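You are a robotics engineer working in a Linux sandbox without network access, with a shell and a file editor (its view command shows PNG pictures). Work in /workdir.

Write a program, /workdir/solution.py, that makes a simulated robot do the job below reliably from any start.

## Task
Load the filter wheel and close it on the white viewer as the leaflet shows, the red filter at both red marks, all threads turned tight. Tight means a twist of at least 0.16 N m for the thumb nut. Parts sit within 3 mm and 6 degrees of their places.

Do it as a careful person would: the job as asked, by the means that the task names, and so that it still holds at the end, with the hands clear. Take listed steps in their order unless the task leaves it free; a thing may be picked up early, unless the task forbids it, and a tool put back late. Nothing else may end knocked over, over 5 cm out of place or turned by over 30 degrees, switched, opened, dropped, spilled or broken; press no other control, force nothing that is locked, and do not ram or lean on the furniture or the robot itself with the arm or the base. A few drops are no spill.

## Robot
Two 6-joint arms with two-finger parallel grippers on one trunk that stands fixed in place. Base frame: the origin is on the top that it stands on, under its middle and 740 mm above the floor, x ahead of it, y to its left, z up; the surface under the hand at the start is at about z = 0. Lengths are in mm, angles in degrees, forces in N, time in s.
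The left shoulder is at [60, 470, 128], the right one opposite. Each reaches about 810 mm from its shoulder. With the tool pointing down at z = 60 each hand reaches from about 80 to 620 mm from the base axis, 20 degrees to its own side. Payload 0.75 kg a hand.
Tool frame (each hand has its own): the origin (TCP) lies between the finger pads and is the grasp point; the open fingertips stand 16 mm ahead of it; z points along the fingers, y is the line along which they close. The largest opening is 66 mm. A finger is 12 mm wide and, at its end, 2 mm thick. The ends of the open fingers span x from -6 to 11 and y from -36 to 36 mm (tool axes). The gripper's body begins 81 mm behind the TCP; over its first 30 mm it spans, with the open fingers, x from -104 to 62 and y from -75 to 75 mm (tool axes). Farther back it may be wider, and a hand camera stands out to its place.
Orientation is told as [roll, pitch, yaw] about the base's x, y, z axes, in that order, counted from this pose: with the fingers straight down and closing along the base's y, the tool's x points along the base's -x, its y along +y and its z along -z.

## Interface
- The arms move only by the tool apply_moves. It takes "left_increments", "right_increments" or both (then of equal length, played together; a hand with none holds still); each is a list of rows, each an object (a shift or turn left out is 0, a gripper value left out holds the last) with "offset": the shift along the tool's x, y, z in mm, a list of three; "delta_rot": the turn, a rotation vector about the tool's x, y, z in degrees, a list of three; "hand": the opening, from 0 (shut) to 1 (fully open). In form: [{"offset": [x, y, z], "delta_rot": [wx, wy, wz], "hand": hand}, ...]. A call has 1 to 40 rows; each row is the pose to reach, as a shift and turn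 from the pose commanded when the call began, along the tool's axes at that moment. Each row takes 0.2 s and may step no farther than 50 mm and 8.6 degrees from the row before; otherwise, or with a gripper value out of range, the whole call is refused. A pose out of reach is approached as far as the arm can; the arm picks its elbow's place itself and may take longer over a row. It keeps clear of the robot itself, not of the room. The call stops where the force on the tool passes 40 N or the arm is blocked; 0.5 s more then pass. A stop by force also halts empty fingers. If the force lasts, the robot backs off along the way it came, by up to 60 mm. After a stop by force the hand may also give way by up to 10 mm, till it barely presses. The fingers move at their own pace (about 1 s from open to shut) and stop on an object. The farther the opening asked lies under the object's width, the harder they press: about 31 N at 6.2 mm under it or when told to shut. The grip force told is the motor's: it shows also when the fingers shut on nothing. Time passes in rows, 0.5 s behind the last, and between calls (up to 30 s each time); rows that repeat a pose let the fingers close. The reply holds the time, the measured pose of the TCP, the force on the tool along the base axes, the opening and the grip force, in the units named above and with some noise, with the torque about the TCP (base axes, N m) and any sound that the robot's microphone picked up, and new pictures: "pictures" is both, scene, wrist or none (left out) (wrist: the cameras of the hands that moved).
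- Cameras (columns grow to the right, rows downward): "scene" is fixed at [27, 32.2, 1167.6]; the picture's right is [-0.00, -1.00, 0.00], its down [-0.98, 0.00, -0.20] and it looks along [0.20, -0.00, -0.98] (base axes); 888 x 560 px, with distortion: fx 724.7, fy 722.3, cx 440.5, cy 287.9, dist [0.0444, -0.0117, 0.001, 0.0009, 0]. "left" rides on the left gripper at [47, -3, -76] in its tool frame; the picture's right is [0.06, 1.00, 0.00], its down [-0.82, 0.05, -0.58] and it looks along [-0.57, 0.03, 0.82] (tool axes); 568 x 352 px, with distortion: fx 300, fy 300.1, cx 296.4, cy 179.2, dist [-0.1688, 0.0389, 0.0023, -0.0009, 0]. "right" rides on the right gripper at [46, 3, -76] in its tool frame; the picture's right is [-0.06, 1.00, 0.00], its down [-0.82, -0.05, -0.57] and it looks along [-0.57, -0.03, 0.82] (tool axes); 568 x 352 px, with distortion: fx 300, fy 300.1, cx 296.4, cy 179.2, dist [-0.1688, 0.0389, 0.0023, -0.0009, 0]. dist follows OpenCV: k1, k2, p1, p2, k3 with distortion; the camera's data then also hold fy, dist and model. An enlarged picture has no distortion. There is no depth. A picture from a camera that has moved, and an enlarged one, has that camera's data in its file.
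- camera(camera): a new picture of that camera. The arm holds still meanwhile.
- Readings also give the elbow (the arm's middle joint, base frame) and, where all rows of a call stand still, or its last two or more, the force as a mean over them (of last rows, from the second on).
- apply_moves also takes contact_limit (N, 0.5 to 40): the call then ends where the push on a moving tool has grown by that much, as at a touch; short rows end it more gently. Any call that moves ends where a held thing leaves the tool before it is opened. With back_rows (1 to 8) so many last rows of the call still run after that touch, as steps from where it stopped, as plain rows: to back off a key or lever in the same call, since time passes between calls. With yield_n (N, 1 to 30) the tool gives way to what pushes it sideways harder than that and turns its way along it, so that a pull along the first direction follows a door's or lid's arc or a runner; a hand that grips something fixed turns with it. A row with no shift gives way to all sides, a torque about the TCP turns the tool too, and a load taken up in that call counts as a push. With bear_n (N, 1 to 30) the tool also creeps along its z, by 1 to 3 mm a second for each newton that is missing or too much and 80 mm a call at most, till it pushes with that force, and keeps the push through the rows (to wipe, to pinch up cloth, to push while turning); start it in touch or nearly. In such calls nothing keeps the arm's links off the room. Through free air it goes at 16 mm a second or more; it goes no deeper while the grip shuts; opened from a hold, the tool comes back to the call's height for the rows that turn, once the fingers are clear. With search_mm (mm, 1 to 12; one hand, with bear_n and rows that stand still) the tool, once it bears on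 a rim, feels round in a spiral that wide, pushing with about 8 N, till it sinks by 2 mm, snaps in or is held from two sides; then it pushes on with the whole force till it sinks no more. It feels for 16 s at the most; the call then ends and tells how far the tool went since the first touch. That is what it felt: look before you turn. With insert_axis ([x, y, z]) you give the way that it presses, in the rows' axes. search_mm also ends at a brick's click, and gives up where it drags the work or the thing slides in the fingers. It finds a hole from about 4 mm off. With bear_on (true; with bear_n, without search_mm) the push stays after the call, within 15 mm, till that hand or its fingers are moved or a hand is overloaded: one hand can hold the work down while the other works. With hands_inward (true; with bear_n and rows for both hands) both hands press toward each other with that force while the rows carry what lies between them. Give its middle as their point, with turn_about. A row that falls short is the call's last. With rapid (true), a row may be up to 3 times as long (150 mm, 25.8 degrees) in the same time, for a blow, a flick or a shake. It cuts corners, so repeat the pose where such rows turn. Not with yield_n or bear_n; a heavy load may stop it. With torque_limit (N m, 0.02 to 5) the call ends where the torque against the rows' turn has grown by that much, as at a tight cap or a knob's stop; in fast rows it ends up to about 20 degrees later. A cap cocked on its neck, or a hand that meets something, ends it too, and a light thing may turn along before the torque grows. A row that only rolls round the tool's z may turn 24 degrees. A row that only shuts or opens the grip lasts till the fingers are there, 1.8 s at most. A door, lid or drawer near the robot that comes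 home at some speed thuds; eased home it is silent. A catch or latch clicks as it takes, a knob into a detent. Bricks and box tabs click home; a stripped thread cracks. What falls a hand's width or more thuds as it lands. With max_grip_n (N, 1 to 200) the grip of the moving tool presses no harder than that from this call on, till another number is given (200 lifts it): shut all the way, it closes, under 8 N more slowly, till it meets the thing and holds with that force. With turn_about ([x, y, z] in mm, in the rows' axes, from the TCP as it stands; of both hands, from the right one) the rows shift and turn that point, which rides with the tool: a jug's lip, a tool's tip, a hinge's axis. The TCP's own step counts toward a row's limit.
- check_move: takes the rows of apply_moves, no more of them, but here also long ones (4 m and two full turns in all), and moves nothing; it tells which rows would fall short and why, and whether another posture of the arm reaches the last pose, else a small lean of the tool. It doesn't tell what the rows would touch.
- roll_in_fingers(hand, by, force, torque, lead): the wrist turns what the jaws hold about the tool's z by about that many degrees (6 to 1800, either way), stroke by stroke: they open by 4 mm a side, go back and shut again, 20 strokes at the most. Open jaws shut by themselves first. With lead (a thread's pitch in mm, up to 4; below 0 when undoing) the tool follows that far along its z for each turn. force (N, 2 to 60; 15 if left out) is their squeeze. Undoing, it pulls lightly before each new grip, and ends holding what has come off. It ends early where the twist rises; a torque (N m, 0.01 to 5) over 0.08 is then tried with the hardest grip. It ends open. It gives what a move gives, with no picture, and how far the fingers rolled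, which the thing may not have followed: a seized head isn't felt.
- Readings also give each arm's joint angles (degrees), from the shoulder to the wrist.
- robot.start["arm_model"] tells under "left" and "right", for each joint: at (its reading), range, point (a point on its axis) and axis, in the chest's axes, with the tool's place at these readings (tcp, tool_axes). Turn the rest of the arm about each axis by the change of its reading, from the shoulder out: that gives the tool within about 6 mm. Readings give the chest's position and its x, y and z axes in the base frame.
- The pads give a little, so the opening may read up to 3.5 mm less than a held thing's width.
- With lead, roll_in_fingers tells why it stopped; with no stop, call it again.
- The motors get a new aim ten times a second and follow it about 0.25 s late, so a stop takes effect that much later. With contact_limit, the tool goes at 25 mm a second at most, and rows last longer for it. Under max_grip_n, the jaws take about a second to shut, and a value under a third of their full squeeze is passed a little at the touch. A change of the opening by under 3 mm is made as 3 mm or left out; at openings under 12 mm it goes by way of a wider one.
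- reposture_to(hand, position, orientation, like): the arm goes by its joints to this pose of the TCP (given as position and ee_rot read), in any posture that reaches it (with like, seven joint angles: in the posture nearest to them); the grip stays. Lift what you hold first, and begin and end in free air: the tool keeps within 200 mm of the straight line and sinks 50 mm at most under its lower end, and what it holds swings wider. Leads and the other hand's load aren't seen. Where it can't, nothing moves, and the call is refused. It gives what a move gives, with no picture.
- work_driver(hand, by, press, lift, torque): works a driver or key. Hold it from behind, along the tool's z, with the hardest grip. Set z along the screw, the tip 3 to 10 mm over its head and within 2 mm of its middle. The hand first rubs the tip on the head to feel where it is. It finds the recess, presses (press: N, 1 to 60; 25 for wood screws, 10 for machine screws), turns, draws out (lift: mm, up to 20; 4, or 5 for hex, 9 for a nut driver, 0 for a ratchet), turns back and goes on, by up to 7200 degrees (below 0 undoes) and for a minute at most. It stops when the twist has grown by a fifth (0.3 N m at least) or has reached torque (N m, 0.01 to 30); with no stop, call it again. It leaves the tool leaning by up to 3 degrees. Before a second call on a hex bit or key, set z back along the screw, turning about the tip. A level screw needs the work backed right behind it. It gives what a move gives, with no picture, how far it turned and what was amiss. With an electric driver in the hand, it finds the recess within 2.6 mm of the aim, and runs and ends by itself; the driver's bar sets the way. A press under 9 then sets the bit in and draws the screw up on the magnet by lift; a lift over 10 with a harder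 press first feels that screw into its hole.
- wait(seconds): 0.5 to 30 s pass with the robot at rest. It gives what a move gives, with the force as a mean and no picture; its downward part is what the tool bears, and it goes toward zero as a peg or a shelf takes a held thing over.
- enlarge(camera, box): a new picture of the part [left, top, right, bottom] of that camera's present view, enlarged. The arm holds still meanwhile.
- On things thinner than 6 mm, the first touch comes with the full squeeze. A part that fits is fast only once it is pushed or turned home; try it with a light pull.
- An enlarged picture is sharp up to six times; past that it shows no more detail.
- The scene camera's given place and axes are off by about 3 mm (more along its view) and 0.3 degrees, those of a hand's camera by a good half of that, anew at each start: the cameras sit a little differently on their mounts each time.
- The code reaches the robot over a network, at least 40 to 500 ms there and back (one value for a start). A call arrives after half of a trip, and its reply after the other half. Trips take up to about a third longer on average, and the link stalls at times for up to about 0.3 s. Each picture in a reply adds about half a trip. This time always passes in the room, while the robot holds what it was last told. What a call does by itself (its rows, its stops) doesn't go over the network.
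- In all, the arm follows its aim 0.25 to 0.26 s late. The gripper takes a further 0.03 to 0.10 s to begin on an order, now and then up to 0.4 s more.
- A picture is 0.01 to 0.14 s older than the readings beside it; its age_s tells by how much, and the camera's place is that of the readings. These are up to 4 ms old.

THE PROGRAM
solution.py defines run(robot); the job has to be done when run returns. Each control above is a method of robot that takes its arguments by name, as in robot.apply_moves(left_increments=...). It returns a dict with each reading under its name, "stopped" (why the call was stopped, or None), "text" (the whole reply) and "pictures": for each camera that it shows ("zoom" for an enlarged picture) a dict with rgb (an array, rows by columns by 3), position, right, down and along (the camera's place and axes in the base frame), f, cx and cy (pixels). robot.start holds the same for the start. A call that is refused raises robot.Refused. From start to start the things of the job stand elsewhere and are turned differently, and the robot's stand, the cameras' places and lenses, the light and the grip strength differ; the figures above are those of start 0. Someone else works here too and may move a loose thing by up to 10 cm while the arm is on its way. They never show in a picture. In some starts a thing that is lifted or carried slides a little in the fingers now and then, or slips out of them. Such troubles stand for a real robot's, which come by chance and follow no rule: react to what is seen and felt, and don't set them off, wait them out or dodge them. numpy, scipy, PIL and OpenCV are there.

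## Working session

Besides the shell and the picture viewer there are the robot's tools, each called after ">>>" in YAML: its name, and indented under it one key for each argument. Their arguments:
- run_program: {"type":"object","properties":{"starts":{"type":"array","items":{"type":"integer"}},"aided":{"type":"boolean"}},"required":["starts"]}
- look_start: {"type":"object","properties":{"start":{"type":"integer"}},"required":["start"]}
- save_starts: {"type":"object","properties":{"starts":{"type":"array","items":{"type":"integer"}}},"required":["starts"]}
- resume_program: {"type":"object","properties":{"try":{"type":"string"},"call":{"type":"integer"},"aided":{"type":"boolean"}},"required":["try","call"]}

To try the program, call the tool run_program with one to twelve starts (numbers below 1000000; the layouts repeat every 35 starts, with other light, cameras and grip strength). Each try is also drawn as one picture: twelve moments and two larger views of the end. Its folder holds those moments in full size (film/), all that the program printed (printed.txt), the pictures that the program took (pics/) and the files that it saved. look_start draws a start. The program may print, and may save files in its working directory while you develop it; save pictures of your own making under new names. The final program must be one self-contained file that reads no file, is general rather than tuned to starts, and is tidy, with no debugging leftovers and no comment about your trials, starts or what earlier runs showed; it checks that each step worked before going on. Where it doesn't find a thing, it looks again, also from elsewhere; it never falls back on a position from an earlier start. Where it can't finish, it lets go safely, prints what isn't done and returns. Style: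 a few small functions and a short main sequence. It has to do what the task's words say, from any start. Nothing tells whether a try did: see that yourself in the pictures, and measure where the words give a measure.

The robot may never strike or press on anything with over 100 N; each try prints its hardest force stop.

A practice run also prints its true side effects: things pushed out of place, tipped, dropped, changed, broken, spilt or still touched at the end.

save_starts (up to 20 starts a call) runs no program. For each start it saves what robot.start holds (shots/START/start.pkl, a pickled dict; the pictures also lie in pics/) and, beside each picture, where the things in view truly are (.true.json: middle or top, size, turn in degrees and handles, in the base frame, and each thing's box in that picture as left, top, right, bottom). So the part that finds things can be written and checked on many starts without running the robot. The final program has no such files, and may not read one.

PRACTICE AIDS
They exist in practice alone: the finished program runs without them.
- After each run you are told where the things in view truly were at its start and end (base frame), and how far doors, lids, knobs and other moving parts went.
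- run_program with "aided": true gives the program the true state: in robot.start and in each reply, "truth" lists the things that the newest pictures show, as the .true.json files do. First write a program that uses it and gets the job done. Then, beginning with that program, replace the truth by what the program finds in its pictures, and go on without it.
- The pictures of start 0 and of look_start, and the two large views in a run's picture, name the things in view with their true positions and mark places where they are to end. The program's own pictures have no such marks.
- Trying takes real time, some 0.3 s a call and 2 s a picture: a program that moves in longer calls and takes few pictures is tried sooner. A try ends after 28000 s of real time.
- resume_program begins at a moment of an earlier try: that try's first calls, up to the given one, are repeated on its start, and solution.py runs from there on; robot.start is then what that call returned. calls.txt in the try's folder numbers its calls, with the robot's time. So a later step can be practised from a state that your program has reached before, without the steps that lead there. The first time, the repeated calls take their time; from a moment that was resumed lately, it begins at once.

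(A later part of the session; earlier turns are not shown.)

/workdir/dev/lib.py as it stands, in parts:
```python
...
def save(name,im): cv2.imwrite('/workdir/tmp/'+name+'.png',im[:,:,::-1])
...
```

```bash
cd /workdir && for d in runs/056_start*; do [ -d $d ] && { echo "== $d"; cat $d/printed.txt | head -8; }; done
```

```text
== runs/056_start216
== runs/056_start217
== runs/056_start218
== runs/056_start219
== runs/056_start220
== runs/056_start221
== runs/056_start222
== runs/056_start223
Starting over with the green, as the green cannot be brought to its place.
Starting over with the nut, as the fingers do not get round the nut.
== runs/056_start224
== runs/056_start225
== runs/056_start226
Starting over with the cover, as the cover slipped in the fingers.
== runs/056_start227
```

View /workdir/runs/056_start223/film.png

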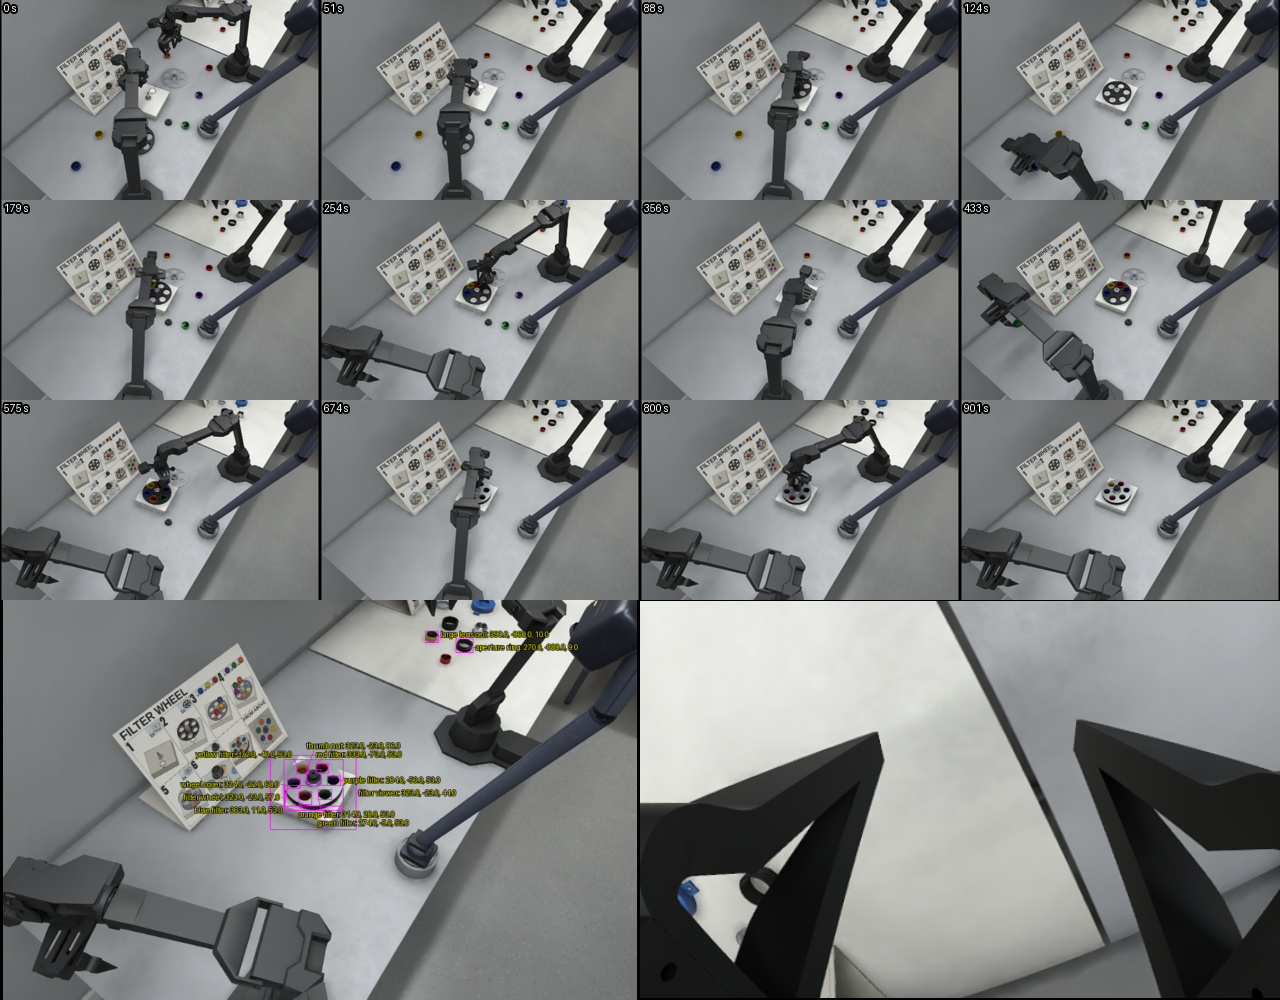

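View /workdir/runs/056_start226/film.png

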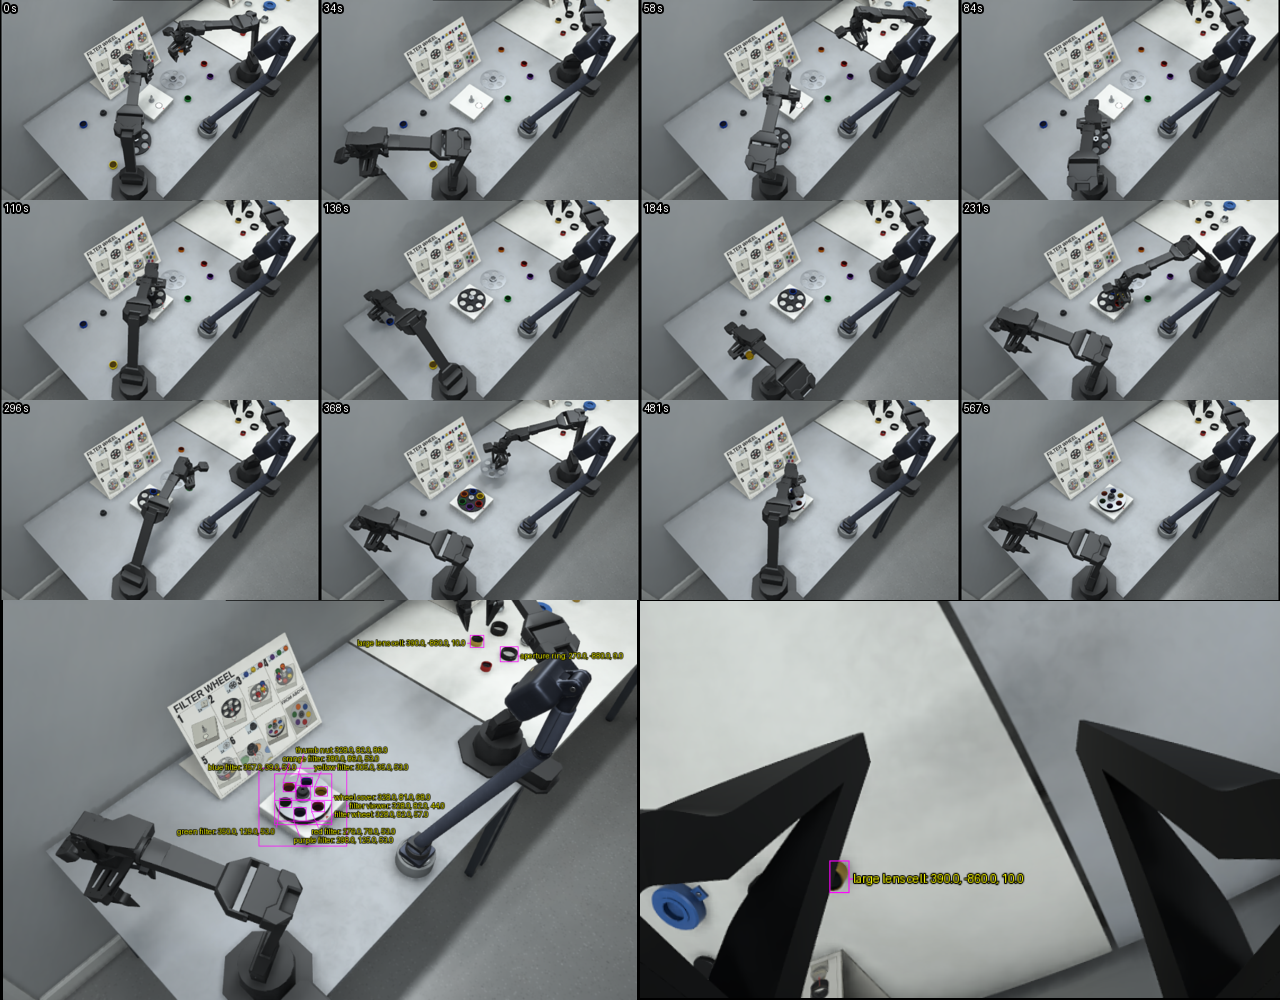

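```bash
cd /workdir && ls runs/056_start223/pics | grep png | tr '\n' ' '; echo; wc -l runs/056_start223/calls.txt; cut -c1-160 runs/056_start223/calls.txt | head -20; cmp solution.py runs/056_start223/solution.py && echo same_as_run
```

```text
000_left.png 000_right.png 000_scene.png 003_scene.png 004_zoom.png 006_zoom.png 007_zoom.png 009_zoom.png 010_zoom.png 011_zoom.png 013_left.png 017_left.png 019_left.png 022_left.png 025_left.png 027_left.png 030_left.png 033_left.png 036_left.png 039_left.png 043_left.png 046_left.png 050_left.png 056_left.png 062_left.png 064_left.png 067_left.png 072_left.png 074_left.png 078_left.png 080_left.png 084_left.png 088_left.png 090_left.png 092_left.png 097_left.png 100_left.png 102_left.png 105_left.png 109_left.png 112_left.png 114_left.png 117_left.png 119_left.png 123_left.png 126_left.png 129_left.png 131_left.png 135_left.png 141_left.png 145_left.png 149_right.png 153_right.png 157_right.png 161_right.png 165_right.png 167_right.png 169_right.png 172_right.png 174_right.png 176_right.png 178_right.png 181_right.png 184_right.png 186_right.png 188_right.png 193_right.png 197_right.png 199_right.png 203_right.png 206_right.png 209_right.png 213_right.png 215_right.png 217_right.png 221_right.png 225_right.png 228_right.png 232_right.png 236_left.png 238_left.png 241_left.png 244_left.png 248_left.png 252_left.png 254_scene.png 255_zoom.png 258_left.png 261_scene.png 262_zoom.png 265_left.png 267_scene.png 268_zoom.png 269_zoom.png 270_zoom.png 271_zoom.png 272_zoom.png 273_zoom.png 274_left.png 275_right.png 278_left.png 279_right.png 281_scene.png 282_zoom.png 284_left.png 292_left.png 294_scene.png 295_zoom.png 297_left.png 300_left.png 304_left.png 308_left.png 312_left.png 314_left.png 316_left.png 320_left.png 324_left.png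 328_left.png 332_right.png 335_right.png 337_right.png 340_right.png 343_right.png 345_scene.png 346_zoom.png 349_right.png 351_right.png 353_right.png 355_right.png 359_right.png 362_right.png 365_right.png 367_right.png 369_right.png 371_right.png 373_right.png 377_right.png 379_right.png 382_right.png 385_right.png 390_right.png 393_right.png 395_right.png 397_right.png 401_right.png 406_right.png 411_right.png 413_right.png 416_right.png 420_right.png 423_left.png 426_left.png 429_left.png 433_left.png 436_left.png 439_left.png 441_left.png 445_left.png 450_left.png 455_left.png 463_left.png 472_right.png 475_right.png 478_right.png 487_right.png 494_right.png 506_right.png 515_right.png 523_right.png 534_right.png 550_right.png 
502 runs/056_start223/calls.txt
1 5.4 s apply_moves
2 5.7 s camera
3 27.4 s enlarge
4 30.8 s enlarge
5 33.4 s enlarge
6 35.5 s enlarge
7 37.5 s enlarge
8 40.1 s enlarge
9 42.1 s camera
10 44.6 s apply_moves
11 51.1 s apply_moves
12 51.3 s camera
13 54.0 s apply_moves
14 54.4 s camera
15 58.5 s apply_moves
16 58.8 s camera
17 63.8 s apply_moves
18 64.1 s camera
19 65.8 s apply_moves
20 66.2 s camera
same_as_run
```

```bash
cd /workdir && ls runs/056_start223/film; python3 - <<'E'
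from PIL import Image, ImageDraw
import glob
def sheet(files,out,cols=4,w=480):
    ims=[Image.open(f).convert('RGB') for f in files]
    h=int(w*0.63)
    S=Image.new('RGB',(cols*w,((len(ims)+cols-1)//cols)*h))
    for i,(im,f) in enumerate(zip(ims,files)):
        im=im.copy(); im.thumbnail((w,h))
        ImageDraw.Draw(im).text((3,3),f.split('/')[-1],fill=(255,0,0))
        S.paste(im,((i%cols)*w,(i//cols)*h))
    S.save(out)
p='runs/056_start223/pics/'
sheet([p+n+'.png' for n in '236_left 238_left 241_left 244_left 248_left 252_left 254_scene 258_left 261_scene 265_left 267_scene 274_left 281_scene 284_left 292_left 294_scene 297_left 300_left 304_left 308_left'.split()],'/tmp/s223a.png',4,420)
sheet([p+n+'.png' for n in '000_scene 003_scene 013_left 017_left 019_left 022_left 025_left 027_left'.split()],'/tmp/s223b.png',3,560)
sheet([p+n+'.png' for n in '445_left 450_left 455_left 463_left 472_right 475_right 478_right 487_right 494_right 506_right 515_right 523_right 534_right 550_right'.split()],'/tmp/s223c.png',4,420)
E
```

```text
00_0s.png
01_51s.png
02_88s.png
03_124s.png
04_179s.png
05_254s.png
06_356s.png
07_433s.png
08_575s.png
09_674s.png
10_800s.png
11_901s.png
```

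View /tmp/s223a.png

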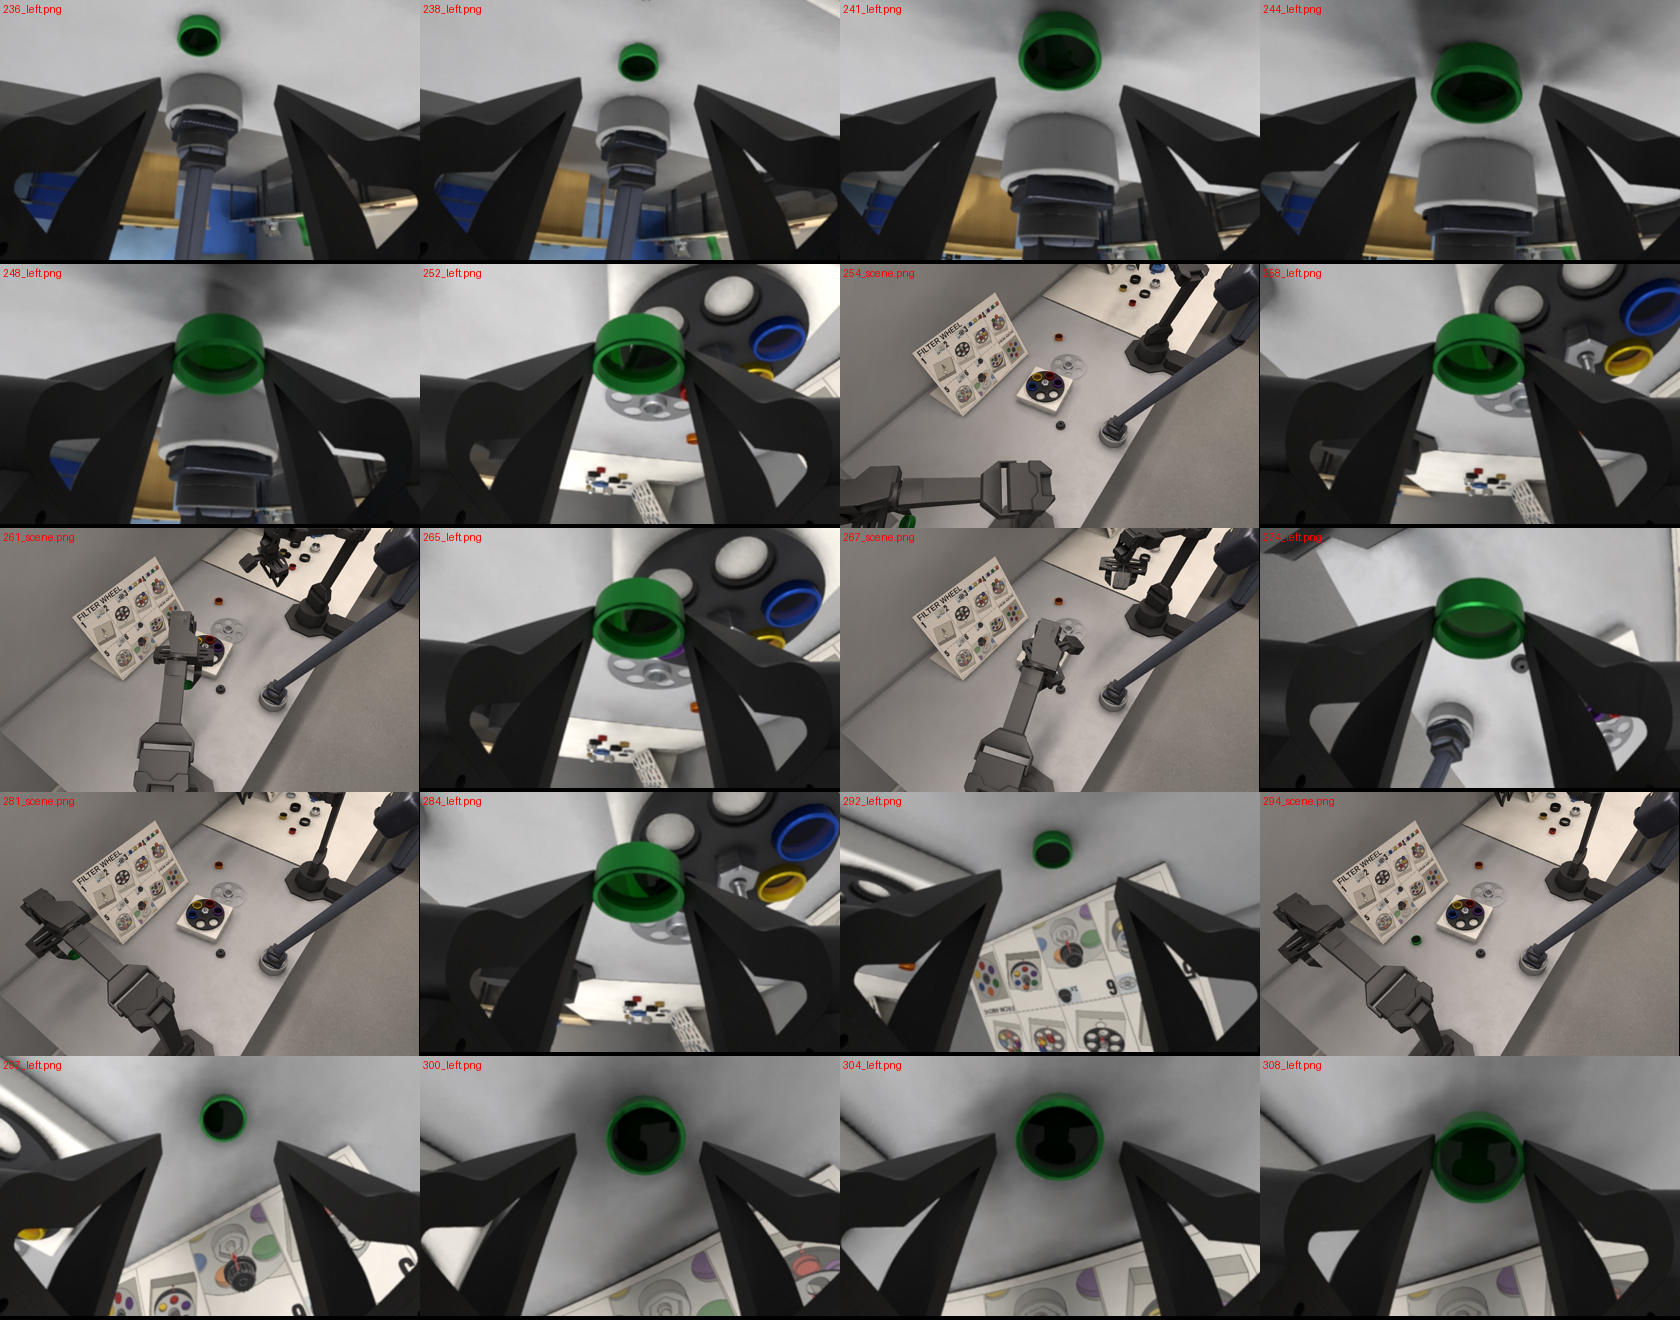

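View /tmp/s223b.png

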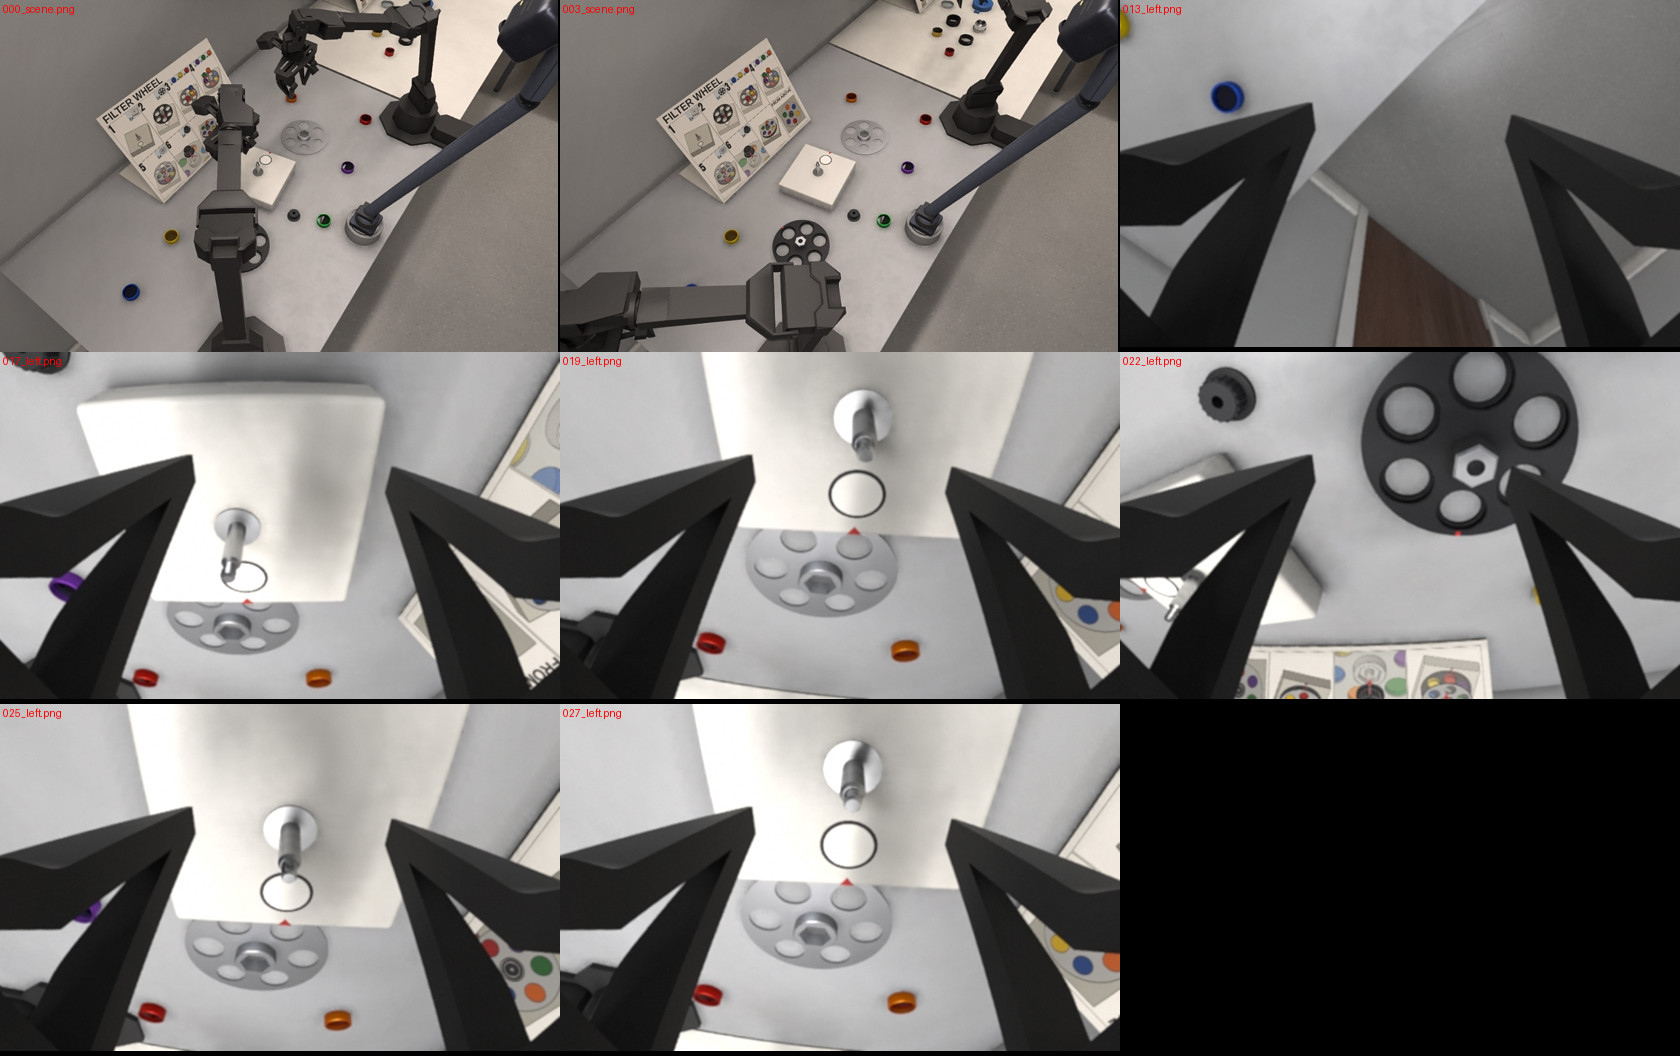

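View /tmp/s223c.png

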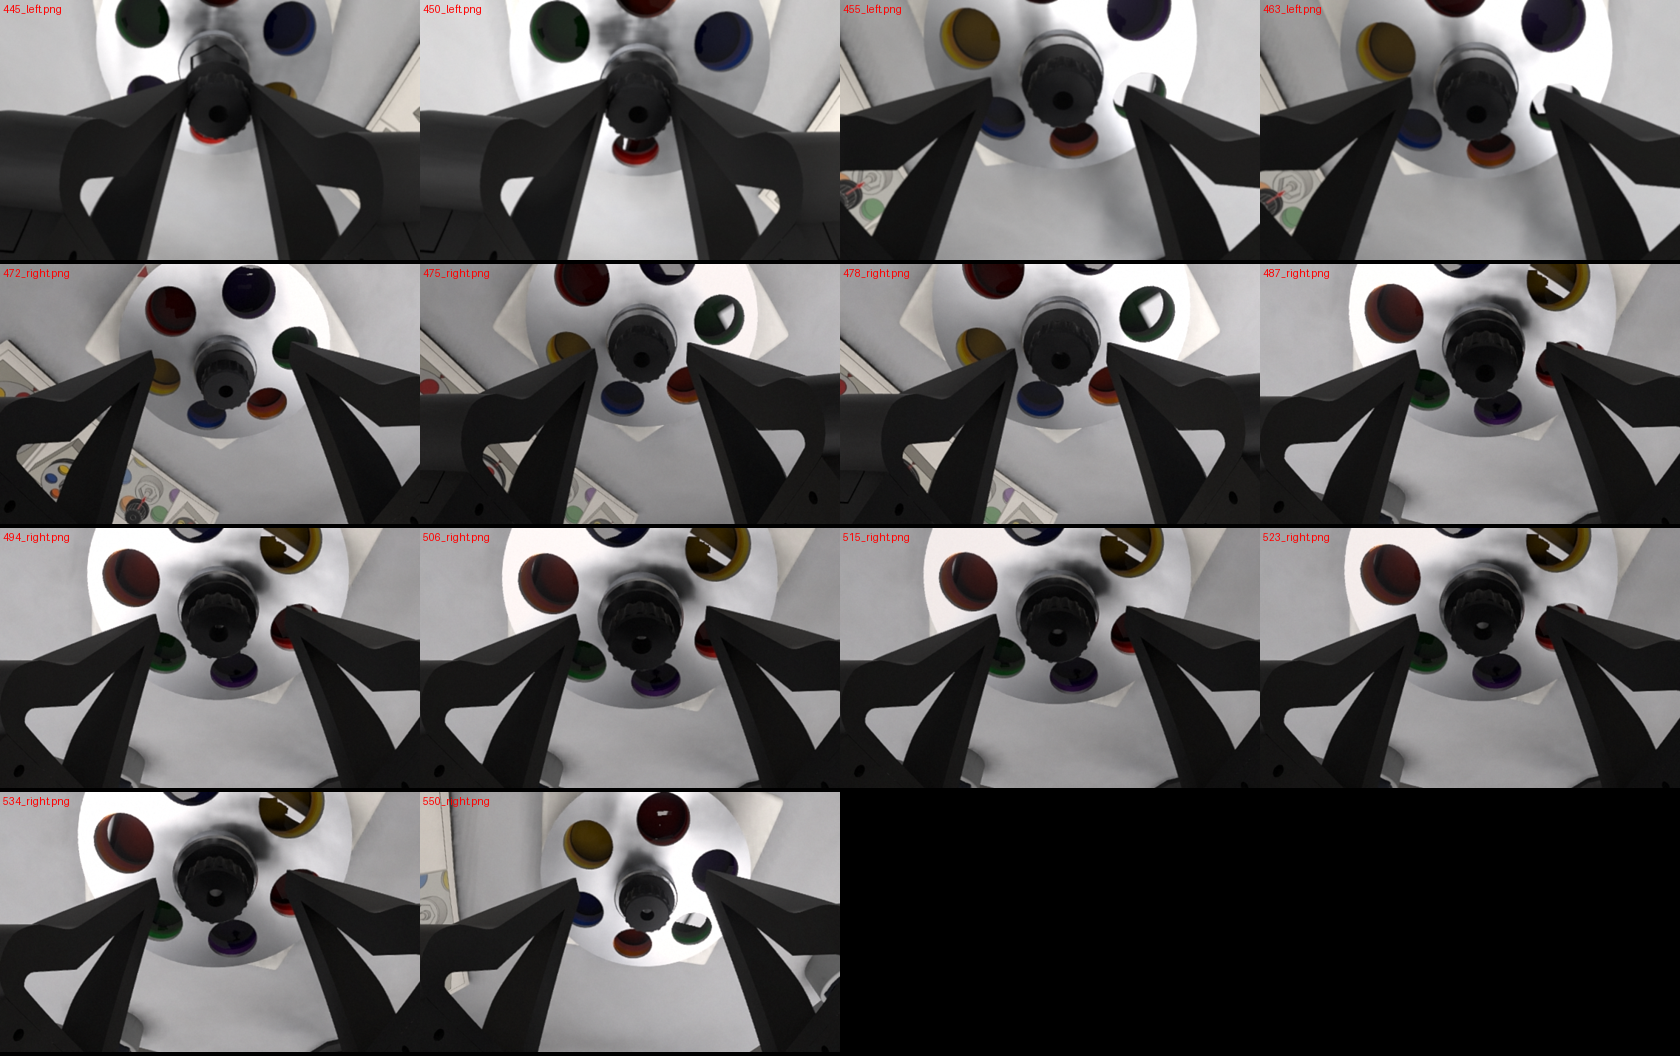

